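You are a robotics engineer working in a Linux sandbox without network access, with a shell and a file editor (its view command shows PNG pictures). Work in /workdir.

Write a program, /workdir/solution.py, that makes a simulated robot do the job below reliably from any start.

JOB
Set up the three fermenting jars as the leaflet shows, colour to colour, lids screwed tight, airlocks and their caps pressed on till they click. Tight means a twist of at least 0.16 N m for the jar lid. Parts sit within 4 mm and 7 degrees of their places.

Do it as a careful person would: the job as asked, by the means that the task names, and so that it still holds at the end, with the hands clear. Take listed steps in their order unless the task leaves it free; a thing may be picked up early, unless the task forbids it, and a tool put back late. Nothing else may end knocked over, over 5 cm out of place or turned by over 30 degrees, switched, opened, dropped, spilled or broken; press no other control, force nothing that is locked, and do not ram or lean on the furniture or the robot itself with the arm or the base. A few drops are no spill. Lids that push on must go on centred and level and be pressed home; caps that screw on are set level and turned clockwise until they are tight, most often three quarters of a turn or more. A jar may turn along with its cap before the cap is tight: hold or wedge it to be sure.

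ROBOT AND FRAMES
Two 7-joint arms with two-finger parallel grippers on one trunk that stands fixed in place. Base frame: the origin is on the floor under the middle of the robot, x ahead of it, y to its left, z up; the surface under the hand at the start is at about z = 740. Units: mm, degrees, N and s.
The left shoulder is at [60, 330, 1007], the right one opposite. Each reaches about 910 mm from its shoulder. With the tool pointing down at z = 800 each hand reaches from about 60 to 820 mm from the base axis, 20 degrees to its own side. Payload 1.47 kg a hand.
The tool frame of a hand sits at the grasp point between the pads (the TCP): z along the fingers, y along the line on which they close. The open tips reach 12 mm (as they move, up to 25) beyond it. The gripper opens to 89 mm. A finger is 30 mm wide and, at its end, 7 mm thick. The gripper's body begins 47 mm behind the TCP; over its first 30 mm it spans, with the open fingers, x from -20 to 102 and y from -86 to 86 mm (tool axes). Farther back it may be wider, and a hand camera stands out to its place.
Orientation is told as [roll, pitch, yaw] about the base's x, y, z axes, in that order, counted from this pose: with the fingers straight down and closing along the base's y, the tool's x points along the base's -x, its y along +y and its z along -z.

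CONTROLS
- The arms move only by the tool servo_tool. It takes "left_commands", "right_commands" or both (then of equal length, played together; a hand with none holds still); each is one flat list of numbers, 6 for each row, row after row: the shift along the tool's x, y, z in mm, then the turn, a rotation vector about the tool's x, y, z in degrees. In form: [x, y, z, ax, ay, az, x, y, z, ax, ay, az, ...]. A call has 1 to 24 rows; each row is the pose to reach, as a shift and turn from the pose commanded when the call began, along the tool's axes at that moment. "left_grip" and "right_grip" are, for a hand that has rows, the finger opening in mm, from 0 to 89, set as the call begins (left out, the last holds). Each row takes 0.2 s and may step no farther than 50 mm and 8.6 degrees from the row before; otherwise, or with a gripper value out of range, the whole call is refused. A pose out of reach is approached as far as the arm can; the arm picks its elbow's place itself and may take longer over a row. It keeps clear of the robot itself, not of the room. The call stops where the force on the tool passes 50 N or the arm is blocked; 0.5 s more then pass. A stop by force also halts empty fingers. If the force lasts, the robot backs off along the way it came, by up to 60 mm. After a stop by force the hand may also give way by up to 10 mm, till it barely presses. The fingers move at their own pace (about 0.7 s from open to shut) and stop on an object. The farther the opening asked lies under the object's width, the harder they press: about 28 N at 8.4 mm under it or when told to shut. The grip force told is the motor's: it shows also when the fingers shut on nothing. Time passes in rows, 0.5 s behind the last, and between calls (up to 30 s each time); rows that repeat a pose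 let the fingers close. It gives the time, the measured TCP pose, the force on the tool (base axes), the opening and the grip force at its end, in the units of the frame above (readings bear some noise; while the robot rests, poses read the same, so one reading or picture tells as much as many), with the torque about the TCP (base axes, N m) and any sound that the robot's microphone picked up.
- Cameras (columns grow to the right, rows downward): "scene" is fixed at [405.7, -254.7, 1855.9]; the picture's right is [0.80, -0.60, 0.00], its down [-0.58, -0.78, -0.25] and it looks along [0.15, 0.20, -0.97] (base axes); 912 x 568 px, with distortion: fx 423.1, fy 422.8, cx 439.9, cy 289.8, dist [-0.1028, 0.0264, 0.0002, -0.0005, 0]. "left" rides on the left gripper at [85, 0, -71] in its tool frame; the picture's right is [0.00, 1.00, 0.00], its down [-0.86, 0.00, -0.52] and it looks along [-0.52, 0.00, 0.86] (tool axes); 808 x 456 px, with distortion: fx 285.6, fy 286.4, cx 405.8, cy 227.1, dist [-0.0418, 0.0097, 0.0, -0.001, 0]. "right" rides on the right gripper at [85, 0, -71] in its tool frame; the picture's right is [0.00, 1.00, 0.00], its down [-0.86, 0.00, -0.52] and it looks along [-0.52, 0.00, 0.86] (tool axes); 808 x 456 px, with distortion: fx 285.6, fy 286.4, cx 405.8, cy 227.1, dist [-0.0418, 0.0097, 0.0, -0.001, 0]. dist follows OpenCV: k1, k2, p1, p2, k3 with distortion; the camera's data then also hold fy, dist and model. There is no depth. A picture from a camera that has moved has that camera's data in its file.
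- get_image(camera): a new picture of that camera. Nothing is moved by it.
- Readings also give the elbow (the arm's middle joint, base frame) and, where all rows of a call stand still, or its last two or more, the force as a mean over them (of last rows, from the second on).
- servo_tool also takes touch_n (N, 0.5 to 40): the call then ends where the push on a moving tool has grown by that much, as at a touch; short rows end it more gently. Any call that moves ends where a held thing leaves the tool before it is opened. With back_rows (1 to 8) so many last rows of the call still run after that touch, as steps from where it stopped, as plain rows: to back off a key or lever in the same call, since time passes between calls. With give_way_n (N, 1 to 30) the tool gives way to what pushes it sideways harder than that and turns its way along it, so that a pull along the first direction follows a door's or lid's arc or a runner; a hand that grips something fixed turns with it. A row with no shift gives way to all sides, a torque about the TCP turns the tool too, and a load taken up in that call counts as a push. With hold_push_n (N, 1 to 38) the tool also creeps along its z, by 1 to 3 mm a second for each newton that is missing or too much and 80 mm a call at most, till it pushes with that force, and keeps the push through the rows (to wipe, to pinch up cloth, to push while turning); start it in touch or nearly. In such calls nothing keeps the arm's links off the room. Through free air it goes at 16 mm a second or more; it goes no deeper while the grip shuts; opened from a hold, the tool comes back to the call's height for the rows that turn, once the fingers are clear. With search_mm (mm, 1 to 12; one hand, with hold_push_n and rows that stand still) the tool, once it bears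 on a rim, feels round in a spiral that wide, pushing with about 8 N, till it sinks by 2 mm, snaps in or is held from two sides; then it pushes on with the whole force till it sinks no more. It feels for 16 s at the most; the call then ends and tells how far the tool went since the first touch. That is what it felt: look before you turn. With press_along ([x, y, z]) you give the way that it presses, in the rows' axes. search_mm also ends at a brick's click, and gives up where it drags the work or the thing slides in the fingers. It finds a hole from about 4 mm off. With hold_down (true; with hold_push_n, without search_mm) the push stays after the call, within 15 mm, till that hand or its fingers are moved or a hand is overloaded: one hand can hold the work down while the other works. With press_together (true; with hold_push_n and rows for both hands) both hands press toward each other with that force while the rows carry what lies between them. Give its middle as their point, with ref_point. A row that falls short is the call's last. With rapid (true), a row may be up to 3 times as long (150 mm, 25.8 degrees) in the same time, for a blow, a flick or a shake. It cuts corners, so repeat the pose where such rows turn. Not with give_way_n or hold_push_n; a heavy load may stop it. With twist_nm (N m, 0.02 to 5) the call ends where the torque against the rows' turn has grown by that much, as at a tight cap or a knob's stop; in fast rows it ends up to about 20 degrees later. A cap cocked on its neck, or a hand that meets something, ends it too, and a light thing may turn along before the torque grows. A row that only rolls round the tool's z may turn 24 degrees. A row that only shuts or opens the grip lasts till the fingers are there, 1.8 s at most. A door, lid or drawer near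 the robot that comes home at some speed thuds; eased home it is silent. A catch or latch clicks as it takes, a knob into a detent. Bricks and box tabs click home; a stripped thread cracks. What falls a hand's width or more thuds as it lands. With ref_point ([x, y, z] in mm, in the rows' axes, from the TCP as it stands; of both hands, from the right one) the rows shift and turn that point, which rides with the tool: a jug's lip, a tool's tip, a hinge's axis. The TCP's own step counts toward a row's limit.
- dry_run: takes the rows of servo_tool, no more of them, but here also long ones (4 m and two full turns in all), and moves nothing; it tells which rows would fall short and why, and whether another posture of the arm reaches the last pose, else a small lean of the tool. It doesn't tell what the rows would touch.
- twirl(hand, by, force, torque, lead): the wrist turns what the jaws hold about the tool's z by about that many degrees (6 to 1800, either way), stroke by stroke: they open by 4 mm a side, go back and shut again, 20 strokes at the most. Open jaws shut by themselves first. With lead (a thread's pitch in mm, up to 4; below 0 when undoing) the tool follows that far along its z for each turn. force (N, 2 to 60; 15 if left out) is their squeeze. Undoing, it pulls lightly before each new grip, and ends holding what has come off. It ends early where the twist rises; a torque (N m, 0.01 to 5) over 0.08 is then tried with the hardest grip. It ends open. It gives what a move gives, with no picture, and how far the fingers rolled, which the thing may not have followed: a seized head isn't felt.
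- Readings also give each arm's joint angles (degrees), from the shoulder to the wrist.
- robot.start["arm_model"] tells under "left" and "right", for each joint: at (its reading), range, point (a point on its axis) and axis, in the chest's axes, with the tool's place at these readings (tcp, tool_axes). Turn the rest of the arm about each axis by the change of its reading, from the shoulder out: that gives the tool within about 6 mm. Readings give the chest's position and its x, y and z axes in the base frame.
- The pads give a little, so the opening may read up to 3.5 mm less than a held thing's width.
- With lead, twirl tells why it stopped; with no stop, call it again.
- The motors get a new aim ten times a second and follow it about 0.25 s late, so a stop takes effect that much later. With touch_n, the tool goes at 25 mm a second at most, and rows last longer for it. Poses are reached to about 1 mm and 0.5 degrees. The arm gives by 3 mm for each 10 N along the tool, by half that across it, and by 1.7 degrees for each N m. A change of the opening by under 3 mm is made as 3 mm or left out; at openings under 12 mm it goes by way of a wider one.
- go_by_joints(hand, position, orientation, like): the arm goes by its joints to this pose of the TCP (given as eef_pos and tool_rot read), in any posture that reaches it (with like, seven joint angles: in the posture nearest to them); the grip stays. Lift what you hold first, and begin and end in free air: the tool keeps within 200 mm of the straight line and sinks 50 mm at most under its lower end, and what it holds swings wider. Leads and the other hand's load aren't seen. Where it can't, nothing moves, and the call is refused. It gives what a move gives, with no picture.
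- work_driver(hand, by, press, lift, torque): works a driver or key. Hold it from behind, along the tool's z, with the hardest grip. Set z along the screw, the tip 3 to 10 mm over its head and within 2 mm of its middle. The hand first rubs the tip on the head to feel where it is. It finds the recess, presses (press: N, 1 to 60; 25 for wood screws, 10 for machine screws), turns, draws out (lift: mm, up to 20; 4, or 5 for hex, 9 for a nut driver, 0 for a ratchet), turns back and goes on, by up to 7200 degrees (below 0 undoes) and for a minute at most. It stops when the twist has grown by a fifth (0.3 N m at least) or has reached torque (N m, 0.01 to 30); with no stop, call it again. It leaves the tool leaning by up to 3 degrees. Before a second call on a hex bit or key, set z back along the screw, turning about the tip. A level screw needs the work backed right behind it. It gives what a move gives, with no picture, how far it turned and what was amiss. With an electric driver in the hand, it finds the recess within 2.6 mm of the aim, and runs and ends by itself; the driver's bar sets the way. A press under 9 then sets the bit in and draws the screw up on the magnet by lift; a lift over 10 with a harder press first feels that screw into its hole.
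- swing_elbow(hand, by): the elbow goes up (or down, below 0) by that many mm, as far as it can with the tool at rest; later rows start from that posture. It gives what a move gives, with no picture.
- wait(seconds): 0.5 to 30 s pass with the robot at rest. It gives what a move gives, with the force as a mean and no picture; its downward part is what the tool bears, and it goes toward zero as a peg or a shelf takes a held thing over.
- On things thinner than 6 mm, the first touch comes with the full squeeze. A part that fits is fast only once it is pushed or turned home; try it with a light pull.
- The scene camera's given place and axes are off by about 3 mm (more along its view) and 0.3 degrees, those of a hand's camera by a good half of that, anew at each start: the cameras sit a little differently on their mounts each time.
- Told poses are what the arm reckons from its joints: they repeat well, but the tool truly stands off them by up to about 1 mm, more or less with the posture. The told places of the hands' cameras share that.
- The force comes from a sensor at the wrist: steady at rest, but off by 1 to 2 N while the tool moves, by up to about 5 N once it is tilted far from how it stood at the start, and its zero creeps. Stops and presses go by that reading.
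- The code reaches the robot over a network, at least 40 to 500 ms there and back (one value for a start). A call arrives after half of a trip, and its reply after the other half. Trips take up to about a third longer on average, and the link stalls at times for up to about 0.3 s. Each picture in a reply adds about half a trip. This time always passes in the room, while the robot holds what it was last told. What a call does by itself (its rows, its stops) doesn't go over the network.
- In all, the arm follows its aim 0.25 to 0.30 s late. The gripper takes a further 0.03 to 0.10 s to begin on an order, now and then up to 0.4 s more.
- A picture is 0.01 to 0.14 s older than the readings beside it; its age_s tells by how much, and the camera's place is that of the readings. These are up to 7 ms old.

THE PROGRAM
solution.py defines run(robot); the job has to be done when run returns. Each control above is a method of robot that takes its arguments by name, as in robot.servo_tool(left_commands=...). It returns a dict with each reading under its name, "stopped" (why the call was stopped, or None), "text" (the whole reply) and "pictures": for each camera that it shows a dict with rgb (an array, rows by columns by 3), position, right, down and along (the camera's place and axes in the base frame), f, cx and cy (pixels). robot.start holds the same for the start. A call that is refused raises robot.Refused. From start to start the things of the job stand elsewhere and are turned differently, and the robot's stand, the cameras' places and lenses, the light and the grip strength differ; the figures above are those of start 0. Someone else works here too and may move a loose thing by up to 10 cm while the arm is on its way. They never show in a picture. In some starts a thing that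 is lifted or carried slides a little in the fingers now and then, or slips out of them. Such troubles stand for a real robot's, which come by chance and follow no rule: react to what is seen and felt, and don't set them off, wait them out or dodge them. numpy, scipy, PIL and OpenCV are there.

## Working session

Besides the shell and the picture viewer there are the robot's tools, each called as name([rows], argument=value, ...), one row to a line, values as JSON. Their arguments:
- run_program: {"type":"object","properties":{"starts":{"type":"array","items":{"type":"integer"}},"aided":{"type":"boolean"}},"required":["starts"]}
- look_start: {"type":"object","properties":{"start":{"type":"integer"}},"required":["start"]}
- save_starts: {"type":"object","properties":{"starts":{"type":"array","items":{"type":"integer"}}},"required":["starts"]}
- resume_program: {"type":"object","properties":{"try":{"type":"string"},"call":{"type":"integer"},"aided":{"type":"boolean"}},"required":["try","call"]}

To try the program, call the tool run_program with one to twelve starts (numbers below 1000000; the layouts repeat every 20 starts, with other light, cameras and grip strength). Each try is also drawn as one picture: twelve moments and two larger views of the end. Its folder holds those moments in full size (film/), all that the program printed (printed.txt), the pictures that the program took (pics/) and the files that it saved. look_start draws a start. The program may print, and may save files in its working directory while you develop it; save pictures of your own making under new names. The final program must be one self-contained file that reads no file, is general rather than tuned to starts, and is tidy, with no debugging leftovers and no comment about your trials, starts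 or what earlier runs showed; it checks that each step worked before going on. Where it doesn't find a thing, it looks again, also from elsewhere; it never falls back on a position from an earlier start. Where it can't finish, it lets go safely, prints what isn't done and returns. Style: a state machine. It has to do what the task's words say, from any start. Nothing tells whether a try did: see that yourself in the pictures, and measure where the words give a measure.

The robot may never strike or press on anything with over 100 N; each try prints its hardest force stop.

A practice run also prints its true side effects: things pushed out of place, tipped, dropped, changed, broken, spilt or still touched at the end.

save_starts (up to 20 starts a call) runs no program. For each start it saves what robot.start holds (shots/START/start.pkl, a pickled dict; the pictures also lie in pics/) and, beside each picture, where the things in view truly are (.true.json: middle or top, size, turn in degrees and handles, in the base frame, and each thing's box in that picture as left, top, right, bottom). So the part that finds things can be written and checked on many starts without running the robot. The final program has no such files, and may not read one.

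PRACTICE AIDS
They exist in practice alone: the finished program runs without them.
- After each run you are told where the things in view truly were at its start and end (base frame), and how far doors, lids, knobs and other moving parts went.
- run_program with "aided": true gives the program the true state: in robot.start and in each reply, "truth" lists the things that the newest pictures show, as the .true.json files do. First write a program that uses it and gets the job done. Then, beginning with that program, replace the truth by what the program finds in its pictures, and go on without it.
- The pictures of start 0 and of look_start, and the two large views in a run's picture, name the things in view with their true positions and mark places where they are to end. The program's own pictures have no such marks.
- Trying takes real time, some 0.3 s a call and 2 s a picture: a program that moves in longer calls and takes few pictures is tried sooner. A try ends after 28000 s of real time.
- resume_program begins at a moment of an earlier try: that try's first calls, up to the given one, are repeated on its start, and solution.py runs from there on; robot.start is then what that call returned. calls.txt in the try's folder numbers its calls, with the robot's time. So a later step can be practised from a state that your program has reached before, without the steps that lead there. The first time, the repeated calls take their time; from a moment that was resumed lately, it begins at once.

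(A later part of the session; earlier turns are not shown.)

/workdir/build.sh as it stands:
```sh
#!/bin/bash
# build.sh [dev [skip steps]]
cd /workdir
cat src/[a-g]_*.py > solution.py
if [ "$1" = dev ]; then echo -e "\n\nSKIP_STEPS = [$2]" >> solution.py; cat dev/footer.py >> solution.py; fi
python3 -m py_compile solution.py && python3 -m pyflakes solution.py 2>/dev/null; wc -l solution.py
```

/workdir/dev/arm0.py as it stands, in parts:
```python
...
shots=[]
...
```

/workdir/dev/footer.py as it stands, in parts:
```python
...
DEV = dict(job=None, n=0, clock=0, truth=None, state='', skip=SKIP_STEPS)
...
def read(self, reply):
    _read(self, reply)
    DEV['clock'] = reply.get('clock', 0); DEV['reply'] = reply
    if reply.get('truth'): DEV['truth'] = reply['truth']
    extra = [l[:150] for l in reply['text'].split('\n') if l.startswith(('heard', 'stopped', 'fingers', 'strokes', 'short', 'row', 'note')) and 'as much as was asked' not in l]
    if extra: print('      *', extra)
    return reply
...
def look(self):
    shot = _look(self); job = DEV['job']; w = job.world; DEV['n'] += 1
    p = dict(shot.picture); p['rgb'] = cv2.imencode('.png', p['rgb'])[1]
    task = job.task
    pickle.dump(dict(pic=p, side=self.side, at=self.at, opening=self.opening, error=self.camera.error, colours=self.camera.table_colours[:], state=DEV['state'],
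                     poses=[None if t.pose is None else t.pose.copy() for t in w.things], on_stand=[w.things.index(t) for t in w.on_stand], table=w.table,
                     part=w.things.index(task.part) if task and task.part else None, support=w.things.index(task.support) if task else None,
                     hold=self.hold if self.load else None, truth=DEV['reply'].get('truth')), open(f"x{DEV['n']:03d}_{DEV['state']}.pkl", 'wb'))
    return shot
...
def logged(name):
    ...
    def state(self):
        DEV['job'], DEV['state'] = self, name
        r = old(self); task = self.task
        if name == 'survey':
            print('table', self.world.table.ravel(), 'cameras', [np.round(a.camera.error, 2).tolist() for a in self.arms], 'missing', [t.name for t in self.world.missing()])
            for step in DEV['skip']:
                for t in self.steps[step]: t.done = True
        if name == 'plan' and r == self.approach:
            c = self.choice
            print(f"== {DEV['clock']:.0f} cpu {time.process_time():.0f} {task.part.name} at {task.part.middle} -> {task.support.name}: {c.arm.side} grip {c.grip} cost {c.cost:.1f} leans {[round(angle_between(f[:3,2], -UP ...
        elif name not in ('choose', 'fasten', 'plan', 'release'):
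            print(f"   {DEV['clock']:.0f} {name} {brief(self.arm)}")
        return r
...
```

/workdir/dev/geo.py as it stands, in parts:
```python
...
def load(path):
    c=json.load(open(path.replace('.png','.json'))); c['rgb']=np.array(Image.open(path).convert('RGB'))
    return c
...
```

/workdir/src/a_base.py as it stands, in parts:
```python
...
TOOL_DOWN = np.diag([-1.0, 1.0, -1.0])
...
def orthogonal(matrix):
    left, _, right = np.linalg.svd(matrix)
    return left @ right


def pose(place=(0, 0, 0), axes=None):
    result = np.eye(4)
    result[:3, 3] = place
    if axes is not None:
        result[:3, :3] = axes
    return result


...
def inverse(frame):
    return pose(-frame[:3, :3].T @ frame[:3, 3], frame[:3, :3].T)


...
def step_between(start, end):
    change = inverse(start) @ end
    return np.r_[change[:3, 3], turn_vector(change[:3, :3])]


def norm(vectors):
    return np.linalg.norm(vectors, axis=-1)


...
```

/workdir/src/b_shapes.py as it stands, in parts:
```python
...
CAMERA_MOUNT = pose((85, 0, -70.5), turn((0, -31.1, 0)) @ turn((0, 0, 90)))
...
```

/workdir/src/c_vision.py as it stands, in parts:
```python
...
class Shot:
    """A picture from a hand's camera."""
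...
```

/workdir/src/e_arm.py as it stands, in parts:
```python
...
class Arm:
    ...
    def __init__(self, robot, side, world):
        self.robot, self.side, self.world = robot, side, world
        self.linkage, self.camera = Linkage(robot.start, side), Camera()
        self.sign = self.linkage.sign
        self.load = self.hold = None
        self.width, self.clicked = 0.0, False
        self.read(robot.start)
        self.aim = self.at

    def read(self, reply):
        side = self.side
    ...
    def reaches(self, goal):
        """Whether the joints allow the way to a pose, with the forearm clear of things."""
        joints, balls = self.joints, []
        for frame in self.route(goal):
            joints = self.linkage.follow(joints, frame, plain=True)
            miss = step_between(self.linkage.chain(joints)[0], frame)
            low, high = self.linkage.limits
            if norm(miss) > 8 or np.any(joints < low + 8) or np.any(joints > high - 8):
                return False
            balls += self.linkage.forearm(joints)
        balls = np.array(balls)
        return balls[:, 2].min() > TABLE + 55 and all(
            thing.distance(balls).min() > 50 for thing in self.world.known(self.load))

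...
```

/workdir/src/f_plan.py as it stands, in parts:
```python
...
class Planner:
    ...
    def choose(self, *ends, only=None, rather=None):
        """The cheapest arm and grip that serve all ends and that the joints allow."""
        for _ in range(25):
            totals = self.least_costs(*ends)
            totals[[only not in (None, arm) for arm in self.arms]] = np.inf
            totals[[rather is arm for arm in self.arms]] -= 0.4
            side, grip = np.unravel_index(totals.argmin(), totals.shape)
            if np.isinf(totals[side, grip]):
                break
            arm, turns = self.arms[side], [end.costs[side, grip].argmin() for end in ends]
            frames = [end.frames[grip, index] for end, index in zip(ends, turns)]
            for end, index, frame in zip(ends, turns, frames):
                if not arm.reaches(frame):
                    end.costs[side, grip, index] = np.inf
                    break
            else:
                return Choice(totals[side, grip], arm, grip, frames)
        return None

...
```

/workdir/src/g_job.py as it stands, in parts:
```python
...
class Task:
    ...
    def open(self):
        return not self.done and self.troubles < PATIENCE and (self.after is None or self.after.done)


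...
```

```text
   no right [ 666.12 -473.01  787.19] psi -17 [ 0. -0.  0.] 17/29 miss [ 0.29 -0.04 -0.24 -0.06  0.02 -0.06] j [ 125.2  -110.65  -56.25  102.16 -106.77  125.66   -9.33] at [ 601.62 -383.47  865.73] spare 168
   no right [ 666.12 -473.01  787.19] psi 43 [ 0. -0.  0.] 14/21 miss [ 0.3   0.1  -0.26 -0.06 -0.   -0.06] j [ 125.78 -113.14  -55.66   98.06 -112.56  124.69  -37.96] at [ 620.97 -410.33  842.89] spare 151
   no right [ 666.12 -473.01  787.19] psi 103 [ 0. -0.  0.] 11/13 miss [ 0.27  0.23 -0.25 -0.05 -0.02 -0.06] j [ 127.24 -111.83  -57.47   83.71 -118.43  117.13  -72.42] at [ 666.12 -473.01  800.87] spare 100
   no right [ 666.12 -473.01  787.19] psi -62 [ 0. -0.  0.] 21/35 miss [ 0.24 -0.16 -0.26 -0.04  0.05 -0.06] j [ 127.09 -113.29  -53.33  102.24 -110.08  128.34   19.54] at [ 602.37 -384.53  864.84] spare 168
   no right [ 666.12 -473.01  787.19] psi -32 [ 0. -0.  0.] 18/31 miss [ 0.28 -0.08 -0.24 -0.05  0.03 -0.06] j [ 125.21 -110.47  -56.22  102.49 -106.31  125.77   -1.3 ] at [ 599.9  -381.08  867.76] spare 170
   no right [ 666.12 -473.01  787.19] psi 58 [ 0. -0.  0.] 13/19 miss [ 0.3   0.13 -0.25 -0.06 -0.01 -0.06] j [ 124.77 -111.86  -57.66   96.65 -111.67  122.46  -46.3 ] at [ 625.99 -417.3   836.96] spare 146
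   no right [ 666.12 -473.01  787.19] psi 88 [ 0. -0.  0.] 11/15 miss [ 0.28  0.2  -0.22 -0.04 -0.02 -0.06] j [ 123.19 -109.16  -62.     92.37 -110.32  117.2   -64.16] at [ 640.32 -437.2   820.04] spare 131
   no right [ 666.12 -473.01  787.19] psi -47 [ 0. -0.  0.] 19/33 miss [ 0.27 -0.12 -0.24 -0.05  0.03 -0.06] j [ 124.69 -109.51  -57.05  102.7  -105.02  125.03    6.88] at [ 598.39 -379.    869.54] spare 171
   no right [ 621.02 -317.92  766.55] psi -1 [ 0. -0.  0.] 22/29 miss [ 0.2  -0.14 -0.26 -0.04  0.05 -0.05] j [ 143.72 -110.27  -41.73   96.41 -113.01  137.28   26.47] at [ 610.18 -310.27  926.69] spare 146
   no right [ 621.02 -317.92  766.55] psi 14 [ 0. -0.  0.] 20/27 miss [ 0.23 -0.09 -0.26 -0.05  0.04 -0.05] j [ 142.91 -109.55  -42.81   96.47 -111.6   136.46   12.15] at [ 609.24 -309.61  927.27] spare 146
   no right [ 829.25 -429.61  769.61] psi -8 [ -3.88 -14.49   0.  ] 14/28 miss [ 0.3   0.12 -0.28 -0.06  0.   -0.05] j [ 140.9  -112.48  -48.08   93.39 -124.42  124.21  -40.49] at [ 676.47 -337.47  883.2 ] spare 130
   no right [ 829.29 -429.35  769.61] psi 8 [ -0. -15.   0.] 13/26 miss [ 0.32  0.14 -0.27 -0.06 -0.   -0.06] j [ 137.6  -110.97  -51.75   93.24 -119.44  119.75  -46.72] at [ 678.02 -338.25  877.46] spare 131
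   no right [ 829.15 -429.86  769.61] psi -25 [ -7.5  -12.99   0.  ] 14/30 miss [ 0.29  0.11 -0.27 -0.06  0.   -0.05] j [ 140.67 -108.63  -49.61   93.71 -120.14  126.31  -37.  ] at [ 663.25 -329.66  901.15] spare 133
   no right [ 829.25 -429.08  769.61] psi 24 [  3.88 -14.49   0.  ] 12/24 miss [ 0.33  0.15 -0.24 -0.05 -0.01 -0.06] j [ 135.37 -108.27  -54.55   91.81 -114.09  116.09  -53.45] at [ 679.8  -339.18  879.91] spare 128
   no right [ 825.02 -428.48  770.83] psi -9 [ -7.77 -28.98   0.  ] 14/28 miss [ 0.35  0.11 -0.24 -0.06  0.01 -0.06] j [ 130.49 -109.62  -59.45  103.21 -120.47  113.33  -35.11] at [ 674.12 -336.84  880.17] spare 167
   no right [ 824.91 -429.35  770.83] psi 9 [ -0. -30.   0.] 14/26 miss [ 0.39  0.13 -0.26 -0.06  0.02 -0.06] j [ 130.51 -114.73  -56.5   102.04 -123.58  110.56  -39.51] at [ 689.14 -346.53  870.36] spare 162
   no right [ 825.02 -430.22  770.83] psi 27 [  7.76 -28.98   0.  ] 13/24 miss [ 0.4   0.16 -0.24 -0.05  0.01 -0.06] j [ 128.46 -113.97  -57.46  100.16 -118.43  106.44  -47.47] at [ 692.16 -348.86  868.44] spare 157
   no right [ 825.36 -427.66  770.83] psi -27 [-15.   -25.98   0.  ] 15/30 miss [ 0.32  0.11 -0.26 -0.06  0.02 -0.05] j [ 136.07 -111.2   -54.85  101.66 -126.54  121.03  -29.61] at [ 673.01 -335.6   888.25] spare 159
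   no right [ 825.36 -431.03  770.83] psi 44 [ 15.   -25.98   0.  ] 12/22 miss [ 0.41  0.18 -0.22 -0.05 -0.   -0.07] j [ 127.93 -113.17  -57.49   96.69 -113.54  103.91  -56.27] at [ 695.89 -351.51  866.16] spare 145
   no right [ 825.89 -426.97  770.83] psi -44 [-21.21 -21.21   0.  ] 15/32 miss [ 0.29  0.1  -0.26 -0.07  0.02 -0.05] j [ 139.06 -108.47  -53.95   99.78 -125.08  126.27  -27.96] at [ 661.19 -327.93  899.11] spare 153
   no right [ 825.89 -431.72  770.83] psi 61 [ 21.21 -21.21   0.  ] 11/20 miss [ 0.4   0.21 -0.19 -0.04 -0.01 -0.07] j [ 128.65 -111.69  -57.28   91.49 -108.55  102.67  -65.58] at [ 700.48 -354.57  863.39] spare 128
   no right [ 825.89 -426.97  770.83] psi 136 [-21.21 -21.21   0.  ] 10/14 miss [-0.03  0.42 -0.33 -0.04 -0.04 -0.04] j [ 146.81 -109.75  -56.98   72.77 -147.78  102.51 -119.8 ] at [ 797.53 -409.91  828.3 ] spare 63
   no right [ 825.36 -431.03  770.83] psi -136 [ 15.   -25.98   0.  ] 22/47 miss [ 0.25 -0.28 -0.26 -0.02  0.05 -0.06] j [ 132.2  -113.45  -49.71  101.42 -113.24  116.12   24.43] at [ 659.2  -328.98  908.9 ] spare 163
   no right [ 825.89 -431.72  770.83] psi -119 [ 21.21 -21.21   0.  ] 19/44 miss [ 0.31 -0.18 -0.25 -0.04  0.04 -0.06] j [ 132.15 -112.31  -49.47  100.77 -108.08  117.62    4.68] at [ 643.82 -319.71  912.75] spare 162
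   no right [ 826.59 -426.43  770.83] psi -61 [-25.98 -15.     0.  ] 16/35 miss [ 0.25  0.11 -0.25 -0.07  0.02 -0.04] j [ 146.9  -111.33  -46.63   96.25 -134.44  134.73  -25.57] at [ 661.21 -327.46  904.8 ] spare 137
   no right [ 826.59 -426.43  770.83] psi 119 [-25.98 -15.     0.  ] 12/13 miss [-0.03  0.28 -0.31 -0.04 -0.02 -0.01] j [ 164.7  -112.67  -38.95   48.72 -171.73   96.74 -111.74] at [ 826.59 -426.43  770.83] spare 16
   no right [ 818.34 -429.35  770.11] psi 10 [ -0. -45.   0.] 15/26 miss [ 0.43  0.04 -0.16 -0.05  0.03 -0.06] j [ 119.18 -112.27  -68.3   109.74 -124.06   94.    -28.9 ] at [ 698.52 -354.81  862.99] spare 194
   no right [ 818.67 -431.92  770.11] psi 29 [ 11.64 -43.47   0.  ] 14/24 miss [ 0.47  0.1  -0.17 -0.05  0.02 -0.06] j [ 118.56 -116.29  -65.46  107.35 -120.36   91.29  -40.3 ] at [ 702.79 -359.01  860.33] spare 186
   no right [ 818.67 -426.77  770.11] psi -10 [-11.65 -43.47   0.  ] 16/28 miss [ 0.4   0.03 -0.19 -0.05  0.04 -0.05] j [ 123.32 -111.75  -67.1   110.13 -129.53  101.78  -20.45] at [ 695.28 -351.04  865.25] spare 192
   no right [ 819.67 -434.31  770.11] psi 47 [ 22.5  -38.97   0.  ] 12/22 miss [ 0.45  0.15 -0.12 -0.04  0.01 -0.07] j [ 117.06 -112.01  -66.58  104.55 -108.9    89.    -54.62] at [ 692.37 -353.55  867.56] spare 178
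   no right [ 819.67 -424.38  770.11] psi -29 [-22.5  -38.97   0.  ] 17/31 miss [ 0.37  0.04 -0.24 -0.06  0.04 -0.04] j [ 131.19 -111.95  -61.32  107.74 -135.18  113.54  -15.21] at [ 692.91 -347.73  885.5 ] spare 179
   no right [ 821.25 -422.32  770.11] psi -48 [-31.82 -31.82   0.  ] 17/33 miss [ 0.31  0.08 -0.25 -0.06  0.04 -0.04] j [ 139.12 -111.3   -55.99  104.3  -138.37  125.08  -17.01] at [ 680.45 -338.44  900.31] spare 164
   no right [ 821.25 -436.37  770.11] psi 65 [ 31.82 -31.82   0.  ] 11/20 miss [ 0.46  0.21 -0.13 -0.03  0.   -0.07] j [ 120.05 -113.9   -62.45   98.06 -104.09   91.26  -66.04] at [ 697.55 -357.5   864.83] spare 153
   no right [ 823.3  -420.74  770.11] psi -65 [-38.97 -22.5    0.  ] 17/35 miss [ 0.25  0.1  -0.23 -0.06  0.03 -0.03] j [ 147.65 -111.91  -49.6    99.55 -144.05  135.23  -20.9 ] at [ 669.76 -330.54  909.48] spare 145
   no right [ 717.47 -213.12  801.4 ] psi -117 [13.93 -5.55  0.  ] 22/43 miss [ 0.15 -0.23 -0.26 -0.02  0.06 -0.05] j [ 153.68 -110.    -37.03   93.7  -112.45  132.24   39.92] at [ 622.3  -216.89  954.88] spare 136
   no right [ 720.33 -205.95  801.4 ] psi 53 [-13.93   5.55   0.  ] 12/19 miss [ 0.16  0.1  -0.21 -0.04 -0.02 -0.04] j [ 170.5   -94.68  -44.72   60.84 -129.05  135.78  -55.25] at [ 676.3  -209.02  932.01] spare 40
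   no right [ 611.09 -193.43  809.9 ] psi -27 [ 9.82 28.35 -0.  ] 18/30 miss [ 0.15 -0.02 -0.2  -0.06  0.03 -0.03] j [ 171.1  -108.13  -19.88   75.13 -115.33  153.78   11.73] at [ 573.88 -201.98  951.27] spare 79
   no right [ 718.9  -209.54  801.91] psi 58 [-0. -0.  0.] 13/18 miss [ 0.23  0.05 -0.23 -0.05 -0.   -0.04] j [ 167.22 -100.87  -38.25   64.98 -129.22  128.28  -42.84] at [ 703.34 -210.39  919.31] spare 49
   no right [ 718.9  -209.54  801.91] psi -122 [-0. -0.  0.] 21/42 miss [ 0.2  -0.09 -0.23 -0.04  0.06 -0.04] j [ 164.62 -110.58  -29.35   90.18 -127.15  144.83   27.54] at [ 617.16 -215.1   953.22] spare 119
   no right [ 717.47 -213.12  801.4 ] psi 63 [13.93 -5.55  0.  ] 14/19 miss [ 0.31  0.03 -0.24 -0.05  0.   -0.05] j [ 159.88 -109.39  -34.47   77.39 -122.36  121.94  -39.51] at [ 702.97 -213.7   923.97] spare 81
   no right [ 720.33 -205.95  801.4 ] psi -127 [-13.93   5.55   0.  ] 20/42 miss [ 0.2  -0.   -0.18 -0.05  0.04 -0.03] j [ 170.58 -108.25  -28.1    85.91 -136.52  151.66   15.79] at [ 611.95 -213.5   955.53] spare 103
   no right [ 716.14 -216.46  799.91] psi 68 [ 27.87 -11.11   0.  ] 13/20 miss [ 0.43  0.01 -0.19 -0.04  0.   -0.07] j [ 145.19 -111.93  -44.87   88.66 -105.16  107.87  -41.33] at [ 687.31 -217.19  932.97] spare 119
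   no right [ 607.69 -192.25  811.39] psi -30 [ 4.92 14.18 -0.  ] 19/30 miss [ 0.17 -0.08 -0.24 -0.05  0.04 -0.04] j [ 163.46 -109.7   -30.44   86.8  -111.04  146.99   21.3 ] at [ 576.01 -200.04  946.27] spare 114
   no right [466.03 195.62 799.91] psi -78 [17.63 24.27 -0.  ] 18/32 miss [ 0.05 -0.34 -0.17 -0.02  0.03 -0.07] j [ 171.93 -104.49  -52.94   88.79  -87.89  118.31   37.79] at [473.17  42.38 920.2 ] spare 123
   no right [695.63  30.48 861.57] psi 1 [  7.52 -12.98   0.  ] 14/22 miss [ 0.33 -0.07 -0.25 -0.05  0.03 -0.06] j [ 169.14 -104.97  -48.66   85.56 -119.15  118.71  -15.26] at [635.59 -41.74 922.42] spare 106
   no right [696.25  29.67 861.57] psi 17 [ 10.62 -10.59   0.  ] 13/20 miss [ 0.35 -0.06 -0.24 -0.04  0.02 -0.06] j [ 168.65 -103.68  -49.84   82.88 -115.7   115.6   -23.07] at [640.79 -36.64 921.68] spare 98
   no right [695.24  31.42 861.57] psi -16 [  3.9  -14.48   0.  ] 15/24 miss [ 0.31 -0.08 -0.27 -0.05  0.03 -0.05] j [ 170.66 -106.07  -46.97   86.88 -122.98  122.36   -8.16] at [631.4  -45.8  923.02] spare 109
   no right [697.06  29.05 861.57] psi 33 [13.   -7.48  0.  ] 12/18 miss [ 0.36 -0.04 -0.21 -0.04  0.01 -0.06] j [ 169.25 -101.92  -50.8    78.51 -112.38  112.97  -31.59] at [647.28 -30.09 920.76] spare 86
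   no right [695.1   32.43 861.57] psi -32 [  0.02 -15.     0.  ] 15/26 miss [ 0.3  -0.08 -0.26 -0.05  0.03 -0.05] j [ 167.5  -103.69  -50.6    89.05 -118.59  123.33   -5.49] at [619.65 -59.27 924.2 ] spare 117
   no right [698.    28.66 861.57] psi 50 [14.49 -3.86  0.  ] 11/16 miss [ 0.36 -0.02 -0.18 -0.03 -0.   -0.06] j [ 171.18  -99.39  -51.8    71.89 -109.12  110.76  -40.98] at [655.5  -21.53 919.49] spare 68
6 jar:l0/0.6 jar:l0/0.4 jar:r0/0.0 weig:l45/3.4 weig:l30/1.9 weig:r0/0.2 lid:l0/0.8 lid:l0/0.5 lid:l0/0.4 airl:r45/2.9 airl>:r45/10.5 airl:l45/3.4 airl>:r0/7.1(3s) airl:l45/3.6 bell:r0/0.0 bell:r0/0.0 bell:r0/0.3 cap:r0/0.1 cap:r55/4.7(2s) cap:r0/0.1 !!NONE sl
   no right [362.89 -19.75 770.13] psi 6 [ 34.01 -29.47   0.  ] 15/20 miss [-0.06 -0.12  0.07 -0.05  0.01 -0.  ] j [  47.88    0.83   -0.14  142.57  146.14    1.52 -167.87] at [374.57 -40.87 836.21] spare 431
   no right [361.53 -21.32 767.65] psi 6 [ 41.57 -36.02   0.  ] 13/20 miss [-0.07 -0.16  0.12 -0.06  0.01 -0.  ] j [  46.97   -6.1     0.17  146.84  133.52    1.77 -169.44] at [381.36 -56.1  864.98] spare 443
   no right [ 354.93 -392.64  770.13] psi -10 [-12.68 -43.18   0.  ] 16/28 miss [ 0.02 -0.01  0.01 -0.   -0.    0.  ] j [  5.94 -38.95   0.35 173.61 -29.38  21.4  -24.85] at [ 385.29 -304.07  889.21] spare 483
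   no right [ 352.93 -392.05  767.65] psi -13 [-15.5  -52.77   0.  ] 16/29 miss [ 0.03 -0.02  0.02 -0.01 -0.01  0.  ] j [  6.21 -41.51   0.52 175.33 -39.79  19.14 -19.26] at [ 385.92 -298.34  896.17] spare 496
   no right [ 358.62 -393.72  773.08] psi -7 [ -8.45 -28.78   0.  ] 19/28 miss [ 0.01 -0.01  0.01 -0.   -0.    0.  ] j [ -0.41 -31.87   0.26 173.99 -20.13  17.45 -16.54] at [ 378.91 -331.44  856.07] spare 481
   no right [ 454.93 -392.64  770.13] psi -13 [-12.68 -43.18   0.  ] 26/28 miss [ 0. -0. -0. -0. -0. -0.] j [  -8.21    3.71   -0.01  152.99 -164.53   22.13  171.41] at [ 454.93 -392.64  784.34] spare 449
   no right [ 452.93 -392.05  767.65] psi -15 [-15.5  -52.77   0.  ] 27/29 miss [ 0.  0.  0. -0. -0. -0.] j [  -5.65    3.44   -0.02  160.36 -166.04   39.16  175.29] at [ 452.93 -392.05  785.32] spare 445
3 jar:l0/0.0 jar:l0/0.0 jar:l15/0.4 weig:l0/0.0 weig:l0/0.0 weig:l0/0.0 lid:l0/0.1 lid:l15/0.4 lid:l0/0.1 airl:r45/3.5 airl>:r0/7.9 airl:l45/2.9 airl>:r0/6.6 airl:r45/2.9 bell:r15/1.0 bell:r45/3.3 bell:r0/0.1 cap:r15/1.1 cap:r15/0.7 cap:r0/0.3 slat:l30/3.9 tam
   no right [ 547.02 -291.12  770.13] psi -4 [  1.38 -44.98   0.  ] 23/28 miss [-6.75 -4.84  2.65  0.46  1.38  0.06] j [ -11.25    0.56    6.17  135.17 -123.23   -4.64  111.01] at [ 541.26 -288.56  893.46] spare 389
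8 jar:r15/0.4 jar:l0/0.2 jar:l0/0.4 weig:l0/0.0 weig:l0/0.2 weig:l0/0.4 lid:l0/0.1 lid:l30/3.0 lid:l0/0.6 airl:r45/3.4 airl:r60/3.3 airl:r45/3.2 bell:r0/0.0 bell:r15/0.3 bell:r0/0.2 cap:r30/1.4 cap:r0/0.1 cap:r15/0.5 slat:l15/0.8 tamp:r0/0.1
```

```bash
cd /workdir; python3 - <<'E'
p='/workdir/src/e_arm.py'; s=open(p).read()
s=s.replace('''            low, high = self.linkage.limits
            if norm(miss) > 8 or np.any(joints < low + 8) or np.any(joints > high - 8):
''','''            low, high = self.linkage.limits
            if norm(miss) > 8 or np.any(joints < low + 8) or np.any(joints > high - 12) or joints[5] < 10:
''')
open(p,'w').write(s)
E
sed -i 's/for _ in range(25):/for _ in range(40):/' src/f_plan.py; ./build.sh dev
```

```text
1767 solution.py
```

run_program(starts=[0,1], aided=true)

```text
start 0: the program crashed; ended at 24 s after 11 calls; force stops 0; side effects: none; picture: runs/011_start0/film.png
truly, at the start (base frame, mm): jar stand middle [620.0, -50.0, 755.0], turned -99.0 degrees; cabbage jar middle [674.0, 202.0, 778.0], turned 33.0 degrees; pickling weight middle [445.0, 96.0, 752.0], turned 11.0 degrees; airlock bell middle [882.0, -367.0, 755.0], turned -69.0 degrees; beetroot jar middle [691.0, 446.0, 778.0], turned -64.0 degrees; pickling weight middle [430.0, -23.0, 752.0], turned 109.0 degrees; airlock bell middle [616.0, -413.0, 755.0], turned -128.0 degrees; carrot jar middle [758.0, -1.0, 778.0], turned -42.0 degrees; pickling weight middle [558.0, 293.0, 752.0], turned -50.0 degrees; airlock bell middle [664.0, -436.0, 755.0], turned 3.0 degrees; wooden tamper middle [753.0, -96.0, 799.0], turned -30.0 degrees; date slate middle [775.0, 145.0, 770.0], turned 38.0 degrees; jar lid middle [502.0, 183.0,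 751.0], turned -68.0 degrees; airlock cup middle [462.0, -120.0, 757.0], turned 176.0 degrees; airlock cap middle [471.0, -298.0, 746.0], turned 0.0 degrees; jar lid middle [825.0, 307.0, 751.0], turned 68.0 degrees
truly, at the end (base frame, mm): jar stand middle [620.0, -50.0, 755.0], turned -99.0 degrees; cabbage jar middle [674.0, 202.0, 778.0], turned 33.0 degrees; pickling weight middle [445.0, 96.0, 752.0], turned 11.0 degrees; airlock bell middle [882.0, -367.0, 755.0], turned -69.0 degrees; beetroot jar middle [691.0, 446.0, 778.0], turned -64.0 degrees; pickling weight middle [430.0, -23.0, 752.0], turned 109.0 degrees; airlock bell middle [616.0, -413.0, 755.0], turned -128.0 degrees; carrot jar middle [758.0, -1.0, 778.0], turned -42.0 degrees; pickling weight middle [558.0, 293.0, 752.0], turned -50.0 degrees; airlock bell middle [664.0, -436.0, 755.0], turned 3.0 degrees; wooden tamper middle [753.0, -96.0, 799.0], turned -30.0 degrees; date slate middle [775.0, 145.0, 770.0], turned 38.0 degrees; jar lid middle [502.0, 183.0, 751.0], turned -68.0 degrees; airlock cup middle [462.0, -120.0, 757.0], turned 176.0 degrees; airlock cap middle [471.0, -298.0, 746.0], turned 0.0 degrees; jar lid middle [825.0, 307.0, 751.0], turned 68.0 degrees
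      straighten [  38.  -10.  -18.  123.   -3.   67. -158.] -> l [ 479.9  279.6 1069.9] yaw 180 lean 0 o 88.7 j [3, -11, 4, 112, 1, 79, 6]
      elbow [  80.  -34.  -44.  116.  -23.   90. -139.] -> [  55.  -25.  -29.  117.  -12.   86. -150.]
      straighten [  80.  -34.  -44.  116.  -23.   90. -139.] -> r [ 479.9 -280.1 1069.8] yaw 180 lean 0 o 88.7 j [3, -11, 3, 112, 0, 79, 6]
Traceback (most recent call last):
  File "solution.py", line 1677, in run
    Job(robot).run()
    ~~~~~~~~~~~~~~^^
  File "solution.py", line 1417, in run
    state = state()
  File "solution.py", line 1754, in state
    r = old(self); task = self.task
  File "solution.py", line 1456, in survey
    shots = self.scan()
  File "solution.py", line 1446, in scan
    shots += [arm.view(shift * (0.5, 1, 0) + (x, y * arm.sign, 1000), yaw * arm.sign)
              ~~~~~~~~^^^^^^^^^^^^^^^^^^^^^^^^^^^^^^^^^^^^^^^^^^^^^^^^^^^^^^^^^^^^^^^
  File "solution.py", line 1152, in view
    return self.look()
           ~~~~~~~~~^^
  File "solution.py", line 1701, in look
    shot = _look(self); job = DEV['job']; w = job.world; DEV['n'] += 1
  File "solution.py", line 1141, in look
    reply = self.read(self.robot.get_image(camera=self.side))
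  File "solution.py", line 1689, in read
    _read(self, reply)
    ~~~~~^^^^^^^^^^^^^
  File "solution.py", line 986, in read
    axes = Rotation.from_euler("xyz", reply[side + "_tool_rot"], degrees=True).as_matrix()
                                      ~~~~~^^^^^^^^^^^^^^^^^^^^
KeyError: 'left_tool_rot'

start 1: the program crashed; ended at 27 s after 11 calls; force stops 0; side effects: none; picture: runs/011_start1/film.png
truly, at the start (base frame, mm): jar stand middle [590.0, -100.0, 755.0], turned -90.0 degrees; cabbage jar middle [861.0, 293.0, 778.0], turned -110.0 degrees; pickling weight middle [743.0, 131.0, 752.0], turned -48.0 degrees; airlock bell middle [805.0, -324.0, 755.0], turned 45.0 degrees; beetroot jar middle [718.0, 305.0, 778.0], turned -52.0 degrees; pickling weight middle [487.0, -19.0, 752.0], turned 151.0 degrees; airlock bell middle [783.0, -495.0, 755.0], turned 142.0 degrees; carrot jar middle [429.0, 80.0, 778.0], turned -157.0 degrees; pickling weight middle [658.0, 145.0, 752.0], turned -124.0 degrees; airlock bell middle [825.0, -505.0, 755.0], turned -137.0 degrees; wooden tamper middle [607.0, -430.0, 799.0], turned 144.0 degrees; date slate middle [492.0, -92.0, 770.0], turned -74.0 degrees; jar lid middle [528.0, 209.0, 751.0], turned -76.0 degrees; airlock cup middle [406.0, -284.0, 757.0], turned -105.0 degrees; airlock cap middle [502.0, -531.0, 746.0], turned 172.0 degrees; jar lid middle [724.0, -63.0, 751.0], turned -49.0 degrees
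truly, at the end (base frame, mm): jar stand middle [590.0, -100.0, 755.0], turned -90.0 degrees; cabbage jar middle [861.0, 293.0, 778.0], turned -110.0 degrees; pickling weight middle [743.0, 131.0, 752.0], turned -48.0 degrees; airlock bell middle [805.0, -324.0, 755.0], turned 45.0 degrees; beetroot jar middle [718.0, 305.0, 778.0], turned -52.0 degrees; pickling weight middle [487.0, -19.0, 752.0], turned 151.0 degrees; airlock bell middle [783.0, -495.0, 755.0], turned 142.0 degrees; carrot jar middle [429.0, 80.0, 778.0], turned -157.0 degrees; pickling weight middle [658.0, 145.0, 752.0], turned -124.0 degrees; airlock bell middle [825.0, -505.0, 755.0], turned -137.0 degrees; wooden tamper middle [607.0, -430.0, 799.0], turned 144.0 degrees; date slate middle [492.0, -92.0, 770.0], turned -74.0 degrees; jar lid middle [528.0, 209.0, 751.0], turned -76.0 degrees; airlock cup middle [406.0, -284.0, 757.0], turned -105.0 degrees; airlock cap middle [502.0, -531.0, 746.0], turned 172.0 degrees; jar lid middle [724.0, -63.0, 751.0], turned -49.0 degrees
      straighten [  39.  -17.  -15.  125.   -5.   71. -154.] -> l [ 480.   279.9 1069.6] yaw 180 lean 0 o 88.8 j [5, -11, 2, 112, 0, 79, 6]
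      elbow [  82.  -31.  -48.  122.  -23.   80. -138.] -> [  55.  -22.  -29.  123.  -11.   76. -150.]
      straighten [  82.  -31.  -48.  122.  -23.   80. -138.] -> r [ 480.1 -279.6 1070.3] yaw -180 lean 0 o 88.8 j [7, -11, 0, 112, 0, 79, 7]
Traceback (most recent call last):
  File "solution.py", line 1677, in run
    Job(robot).run()
    ~~~~~~~~~~~~~~^^
  File "solution.py", line 1417, in run
    state = state()
  File "solution.py", line 1754, in state
    r = old(self); task = self.task
  File "solution.py", line 1456, in survey
    shots = self.scan()
  File "solution.py", line 1446, in scan
    shots += [arm.view(shift * (0.5, 1, 0) + (x, y * arm.sign, 1000), yaw * arm.sign)
              ~~~~~~~~^^^^^^^^^^^^^^^^^^^^^^^^^^^^^^^^^^^^^^^^^^^^^^^^^^^^^^^^^^^^^^^
  File "solution.py", line 1152, in view
    return self.look()
           ~~~~~~~~~^^
  File "solution.py", line 1701, in look
    shot = _look(self); job = DEV['job']; w = job.world; DEV['n'] += 1
  File "solution.py", line 1141, in look
    reply = self.read(self.robot.get_image(camera=self.side))
  File "solution.py", line 1689, in read
    _read(self, reply)
    ~~~~~^^^^^^^^^^^^^
  File "solution.py", line 986, in read
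    axes = Rotation.from_euler("xyz", reply[side + "_tool_rot"], degrees=True).as_matrix()
                                      ~~~~~^^^^^^^^^^^^^^^^^^^^
KeyError: 'left_tool_rot'
```

```bash
cd /workdir; cat > /tmp/m.py <<'E'
exec(open('/workdir/dev/vis.py').read())
for s in range(0,20,2):
    d=pickle.load(open(f'shots/{s}/start.pkl','rb'))
    for h in ('left','right'):
        p=d['pictures'][h]; told=pose(p['position'],orthogonal(np.transpose([p[n] for n in ('right','down','along')])))
        at=pose(d[h+'_eef_pos'],Rotation.from_euler('xyz',d[h+'_tool_rot'],degrees=True).as_matrix()@TOOL_DOWN)
        print(s,h,step_between(at@CAMERA_MOUNT,told),p['f'],end=' | ')
    print()
E
python3 /tmp/m.py
```

```text
0 left [-0.62 -0.3   0.46 -0.1   0.06  0.07] 285.6 | 0 right [ 0.3  -0.16  0.84 -0.08 -0.01  0.11] 285.6 | 
2 left [-0.5  -0.18  0.06 -0.12  0.05 -0.05] 285.6 | 2 right [-0.1  -0.21  0.93 -0.11  0.07 -0.1 ] 285.6 | 
4 left [ 0.35 -0.24  0.21 -0.08  0.08  0.09] 285.6 | 4 right [-0.17 -0.33  0.74 -0.08  0.08  0.06] 285.6 | 
6 left [ 0.1  -0.89 -0.07 -0.07 -0.14  0.04] 285.6 | 6 right [-0.4  -0.45  0.55 -0.08 -0.14  0.04] 285.6 | 
8 left [-0.5   0.09  0.05 -0.    0.03 -0.02] 285.6 | 8 right [ 0.05 -0.21  0.34  0.02 -0.01  0.01] 285.6 | 
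10 left [ 0.2  -0.19  0.12 -0.08  0.04 -0.11] 285.6 | 10 right [ 0.15 -0.53  0.5  -0.14  0.   -0.05] 285.6 | 
12 left [ 0.05  0.37  0.93  0.03  0.03 -0.01] 285.6 | 12 right [ 0.35 -0.5   0.63 -0.01  0.01  0.03] 285.6 | 
14 left [-0.5  -0.39 -0.12  0.04 -0.1   0.12] 285.6 | 14 right [-0.3  -0.24  0.79 -0.01 -0.05  0.15] 285.6 | 
16 left [ 0.45  0.27  0.52  0.   -0.06  0.03] 285.6 | 16 right [ 0.05 -0.67  0.53 -0.03 -0.04  0.02] 285.6 | 
18 left [ 0.45 -0.11  0.34 -0.04 -0.07  0.  ] 285.6 | 18 right [ 0.05 -0.73  0.67 -0.04 -0.08  0.01] 285.6 | 
```

```bash
cd /workdir; cat > /tmp/m.py <<'E'
exec(open('/workdir/dev/vis.py').read())
d=pickle.load(open('shots/2/start.pkl','rb')); print({k:v for k,v in d['pictures']['left'].items() if k!='rgb'},d['left_eef_pos'],d['left_tool_rot'])
for s in (1,):
  for q in pickle.load(open(f'runs/010_start{s}/shots.pkl','rb'))['shots']:
    p=q['pic']; told=pose(p['position'],orthogonal(np.transpose([p[n] for n in ('right','down','along')])))
    print(q['side'],q['at'][:3,3],(told@inverse(CAMERA_MOUNT))[:3,3],step_between(q['at']@CAMERA_MOUNT,told),p['position'])
E
python3 /tmp/m.py
```

```text
{'position': array([ 347.1,  165.4, 1076.3]), 'right': array([-0.,  1.,  0.]), 'down': array([0.86, 0.  , 0.52]), 'along': array([ 0.52,  0.  , -0.86]), 'f': 285.6, 'cx': 405.8, 'cy': 227.1, 'fy': 286.4, 'dist': array([-0.04,  0.01,  0.  , -0.  ,  0.  ]), 'model': 'radial', 'age_s': 0.049} [432.1, 165.9, 1005.8] [0.0, 0.1, 0.0]
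left [ 424.4  184.4 1019.4] [ 424.38  184.08 1019.28] [-0.15 -0.05  0.09  0.01 -0.08  0.03] [ 339.4  184.1 1089.8]
right [ 419.3 -195.3 1041.2] [ 419.15 -195.42 1040.56] [-0.05 -0.35  0.43  0.06 -0.05 -0.03] [ 334.1 -195.5 1111. ]
left [680.6 329.4 999.8] [680.41 328.53 999.48] [ 0.17 -0.89 -0.19  0.01  0.03  0.06] [ 680.4  243.3 1069.7]
left [ 620.1   79.5 1000.1] [619.75  79.14 999.93] [ 0.2  -0.31 -0.07  0.05  0.09  0.03] [ 619.6   -5.8 1070.5]
left [599.5  49.7 999.9] [599.54  49.18 999.76] [ 0.17  0.23  0.43 -0.08 -0.06  0.03] [ 599.4  134.4 1070. ]
left [ 680.1  329.7 1000.1] [ 679.76  329.4  1000.04] [-0.35  0.11  0.25 -0.06 -0.02 -0.05] [ 679.9  414.6 1070.3]
left [ 450.   249.8 1000. ] [450.03 249.39 999.92] [ 0.37 -0.27  0.12 -0.11  0.05  0.08] [ 534.8  249.7 1070.7]
left [572.3 -86.  900.5] [572.03 -86.72 900.05] [-0.6  -0.61  0.1   0.03  0.01 -0.01] [ 492.5 -117.3  970.3]
left [572.5 -85.6 900.5] [572.2  -86.21 900.12] [ 0.75 -0.35  0.26 -0.01 -0.02  0.09] [ 638.2 -139.8  970.6]
left [572.3 -86.4 900.3] [571.93 -86.71 899.9 ] [-0.24 -0.02  0.58 -0.07 -0.06 -0.04] [585.7  -2.5 970. ]
right [ 680.1 -430.6 1000. ] [ 680.   -430.48  999.7 ] [-0.02 -0.38  0.24 -0.06 -0.03  0.03] [ 680.5 -345.4 1070.1]
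right [619.9 -80.  999.9] [619.7  -79.77 999.28] [-0.12 -0.62  0.44 -0.06 -0.03  0.03] [ 620.2    5.3 1069.7]
right [599.4 -51.  999.9] [599.49 -50.94 999.21] [-0.08 -0.33  0.62 -0.01  0.02  0.07] [ 599.8 -136.2 1069.4]
right [ 679.8 -450.6 1000.2] [ 679.89 -450.43  999.49] [-0.2  -0.15  0.67  0.04  0.07  0.05] [ 680.  -535.5 1069.9]
right [ 449.7 -330.  1000.2] [ 449.85 -330.41  999.66] [ 0.41 -0.66  0.47 -0.14  0.03  0.09] [ 534.9 -330.8 1070.1]
right [ 589.6 -100.   900.1] [ 589.66 -100.04  899.45] [-0.2  -0.31  0.52  0.03  0.08  0.01] [ 580.  -184.7  969.7]
right [ 589.8 -100.   899.8] [589.84 -99.71 899.13] [-0.09 -0.7   0.57 -0.13 -0.06  0.09] [668.  -65.6 969.3]
right [ 590.  -100.5  900.3] [ 589.98 -100.56  899.48] [ 0.15 -0.38  0.71  0.01 -0.12 -0.01] [521.9 -49.7 970. ]
```

```bash
cd /workdir; python3 - <<'E'
p='/workdir/src/e_arm.py'; s=open(p).read()
s=s.replace('''        reply = self.read(self.robot.get_image(camera=self.side))
        self.aim = self.at
        return Shot(reply["pictures"][self.side], self.camera, self.opening)''','''        self.aim = self.at
        picture = self.robot.get_image(camera=self.side)["pictures"][self.side]
        return Shot(picture, self.camera, self.opening)''')
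open(p,'w').write(s)
p='/workdir/dev/footer.py'; s=open(p).read()
s=s.replace('''        DEV['job'], DEV['state'] = self, name
''','''        DEV['job'], DEV['state'] = self, name
        if 'get' not in DEV:
            DEV['get'] = self.robot.get_image
            def get_image(**k):
                r = DEV['get'](**k); DEV['truth'] = r.get('truth'); return r
            self.robot.get_image = get_image
''').replace("truth=DEV['reply'].get('truth'))","truth=DEV['truth'])").replace("    if reply.get('truth'): DEV['truth'] = reply['truth']\n","")
open(p,'w').write(s)
E
./build.sh dev
```

```text
1771 solution.py
```

run_program(starts=[0], aided=true)

```text
start 0: the program ran to its end; ended at 980 s after 450 calls; force stops 0; side effects: none; picture: runs/012_start0/film.png
truly, at the start (base frame, mm): jar stand middle [620.0, -50.0, 755.0], turned -99.0 degrees; cabbage jar middle [674.0, 202.0, 778.0], turned 33.0 degrees; pickling weight middle [445.0, 96.0, 752.0], turned 11.0 degrees; airlock bell middle [882.0, -367.0, 755.0], turned -69.0 degrees; beetroot jar middle [691.0, 446.0, 778.0], turned -64.0 degrees; pickling weight middle [430.0, -23.0, 752.0], turned 109.0 degrees; airlock bell middle [616.0, -413.0, 755.0], turned -128.0 degrees; carrot jar middle [758.0, -1.0, 778.0], turned -42.0 degrees; pickling weight middle [558.0, 293.0, 752.0], turned -50.0 degrees; airlock bell middle [664.0, -436.0, 755.0], turned 3.0 degrees; wooden tamper middle [753.0, -96.0, 799.0], turned -30.0 degrees; date slate middle [775.0, 145.0, 770.0], turned 38.0 degrees; jar lid middle [502.0, 183.0, 751.0], turned -68.0 degrees; airlock cup middle [462.0, -120.0, 757.0], turned 176.0 degrees; airlock cap middle [471.0, -298.0, 746.0], turned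 0.0 degrees; jar lid middle [825.0, 307.0, 751.0], turned 68.0 degrees
truly, at the end (base frame, mm): jar stand middle [620.0, -50.0, 755.0], turned -99.0 degrees; cabbage jar middle [638.0, 25.0, 790.0], turned 81.0 degrees; beetroot jar middle [625.0, -51.0, 790.0], turned 171.0 degrees; carrot jar middle [613.0, -126.0, 790.0], turned -99.0 degrees; pickling weight middle [613.0, -128.0, 812.0], turned -93.0 degrees; wooden tamper middle [602.0, -186.0, 811.0], turned 20.0 degrees; date slate middle [646.0, 85.0, 782.0], turned -99.0 degrees; jar lid middle [638.0, 25.0, 828.0], turned 152.0 degrees; airlock cup middle [638.0, 25.0, 865.0], turned -78.0 degrees; airlock cap middle [638.0, 25.0, 898.0], turned 21.0 degrees; jar lid middle [625.0, -51.0, 827.0], turned -90.0 degrees; airlock cup middle [625.0, -51.0, 865.0], turned -80.0 degrees; airlock cap middle [625.0, -51.0, 898.0], turned -7.0 degrees; jar lid middle [613.0, -126.0, 827.0], turned -147.0 degrees; airlock cup middle [613.0, -126.0, 865.0], turned -79.0 degrees; airlock cap middle [613.0, -126.0, 898.0], turned 23.0 degrees
w -99 lean 14 o 6.1 j [24, 39, -8, 85, 22, 57, 87]
      x89 in hand slate [ 0.1  0.1 -0.1 -0.1  0.2  0.1] score 0.46 true-est [-0.9 -3.1 -4.1]
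      x89 measure stand True 0.47 moved [-0.   0.1 -0. ] [-0. -0. -0.] true-est [0.4 0.4 0.1]
      lower 5 from [ 0.1  0.  29.6] to [ 0.5 -0.3 29.7] touch True part-goal [ 2.3 -1.7 25. ] F [ 0.  -0.3 -0.7] M [-0.05, -0.05, 0.01] o 6.1
Trouble: the slate did not go in
   936 recover l [649.8  83.6 857.2] yaw -99 lean 14 o 6.1 j [25, 38, -8, 83, 22, 59, 88]
   940 carry l [647.1  85.  838.9] yaw -99 lean 14 o 6.1 j [24, 39, -8, 85, 22, 57, 88]
      x90 in hand slate [-0.3  0.2  0.  -0.  -0.2  0.1] score 0.46 true-est [-1.1 -3.5 -4.5]
      x90 measure stand True 0.46 moved [ 0.1 -0.1 -0. ] [-0.   0.   0.1] true-est [0.2 0.5 0.1]
      lower 5 from [ 0.2 -0.2 30. ] to [ 0.5  0.3 11.7] touch True part-goal [-0.   2.7  7. ] F [ 0.   0.4 -0.8] M [-0.06, -0.03, 0.01] o 6.1
   944 seat l [646.9  88.2 814.3] yaw -99 lean 14 o 6.1 j [24, 40, -7, 86, 23, 54, 86]
      x91 measure stand True 0.54 moved [-0.8  0.   0. ] [ 0.  -0.  -0.2] true-est [1.  0.5 0.1]
   949 verify l [646.9  85.2 944. ] yaw -99 lean 0 o 14.8 j [31, 35, -12, 73, 8, 73, 100]
== 949 cpu 32 tamper at [753.  -96.  798.5] -> stand: right grip 1 cost 0.4 leans [15, 15] psi [-4, 56]
      x92 measure tamper True 0.44 moved [ 0.1 -0.3  0. ] [ 0. -0.  0.] true-est [-0.1  0.3  0.5]
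   956 approach r [747.8 -95.8 927.5] yaw -165 lean 15 o 38.0 j [17, 44, 3, 65, -4, 56, 6]
      lower 5 from [-0.5 -0.1 38.9] to [ 0.3 -0.5  0. ] touch False  F [0.2 1.1 1.1] M [-0.17, 0.09, -0.02] o 38.0
   962 grasp r [749.7 -97.8 861.8] yaw -165 lean 15 o 24.1 j [17, 47, 3, 70, -4, 48, 6]
   966 carry r [ 599.5 -189.6  904.5] yaw -115 lean 15 o 24.1 j [-1, 15, 13, 112, 13, 45, -63]
      x93 in hand tamper [ 0.8  0.1 -1.   0.2 -0.   0. ] score 0.26 true-est [-0.2  0.5 -1.6]
      x93 measure stand True 0.45 moved [ 1.1  0.3 -0. ] [ 0.  -0.  -0.1] true-est [-0.1  0.2  0.1]
      lower 5 from [ 0.5  0.8 29.6] to [0.5 0.3 8.2] touch True part-goal [ 0.9 -0.   3.6] F [0.1 1.2 0.6] M [-0.13, -0.08, -0.03] o 24.1
   971 seat r [ 600.5 -189.1  873.9] yaw -115 lean 15 o 24.1 j [-1, 18, 13, 114, 12, 40, -63]
      x94 measure stand True 0.45 moved [ 0.2  0.1 -0. ] [ 0.  -0.  -0.3] true-est [-0.3  0.1  0.1]
   976 verify r [ 602.4 -186.6  944.1] yaw -115 lean 0 o 33.1 j [5, 19, 11, 97, -4, 64, -48]
   980 finish r [ 469.4 -460.4 1008.4] yaw 162 lean 0 o 33.6 j [-11, -9, -6, 120, -1, 69, 1]
```

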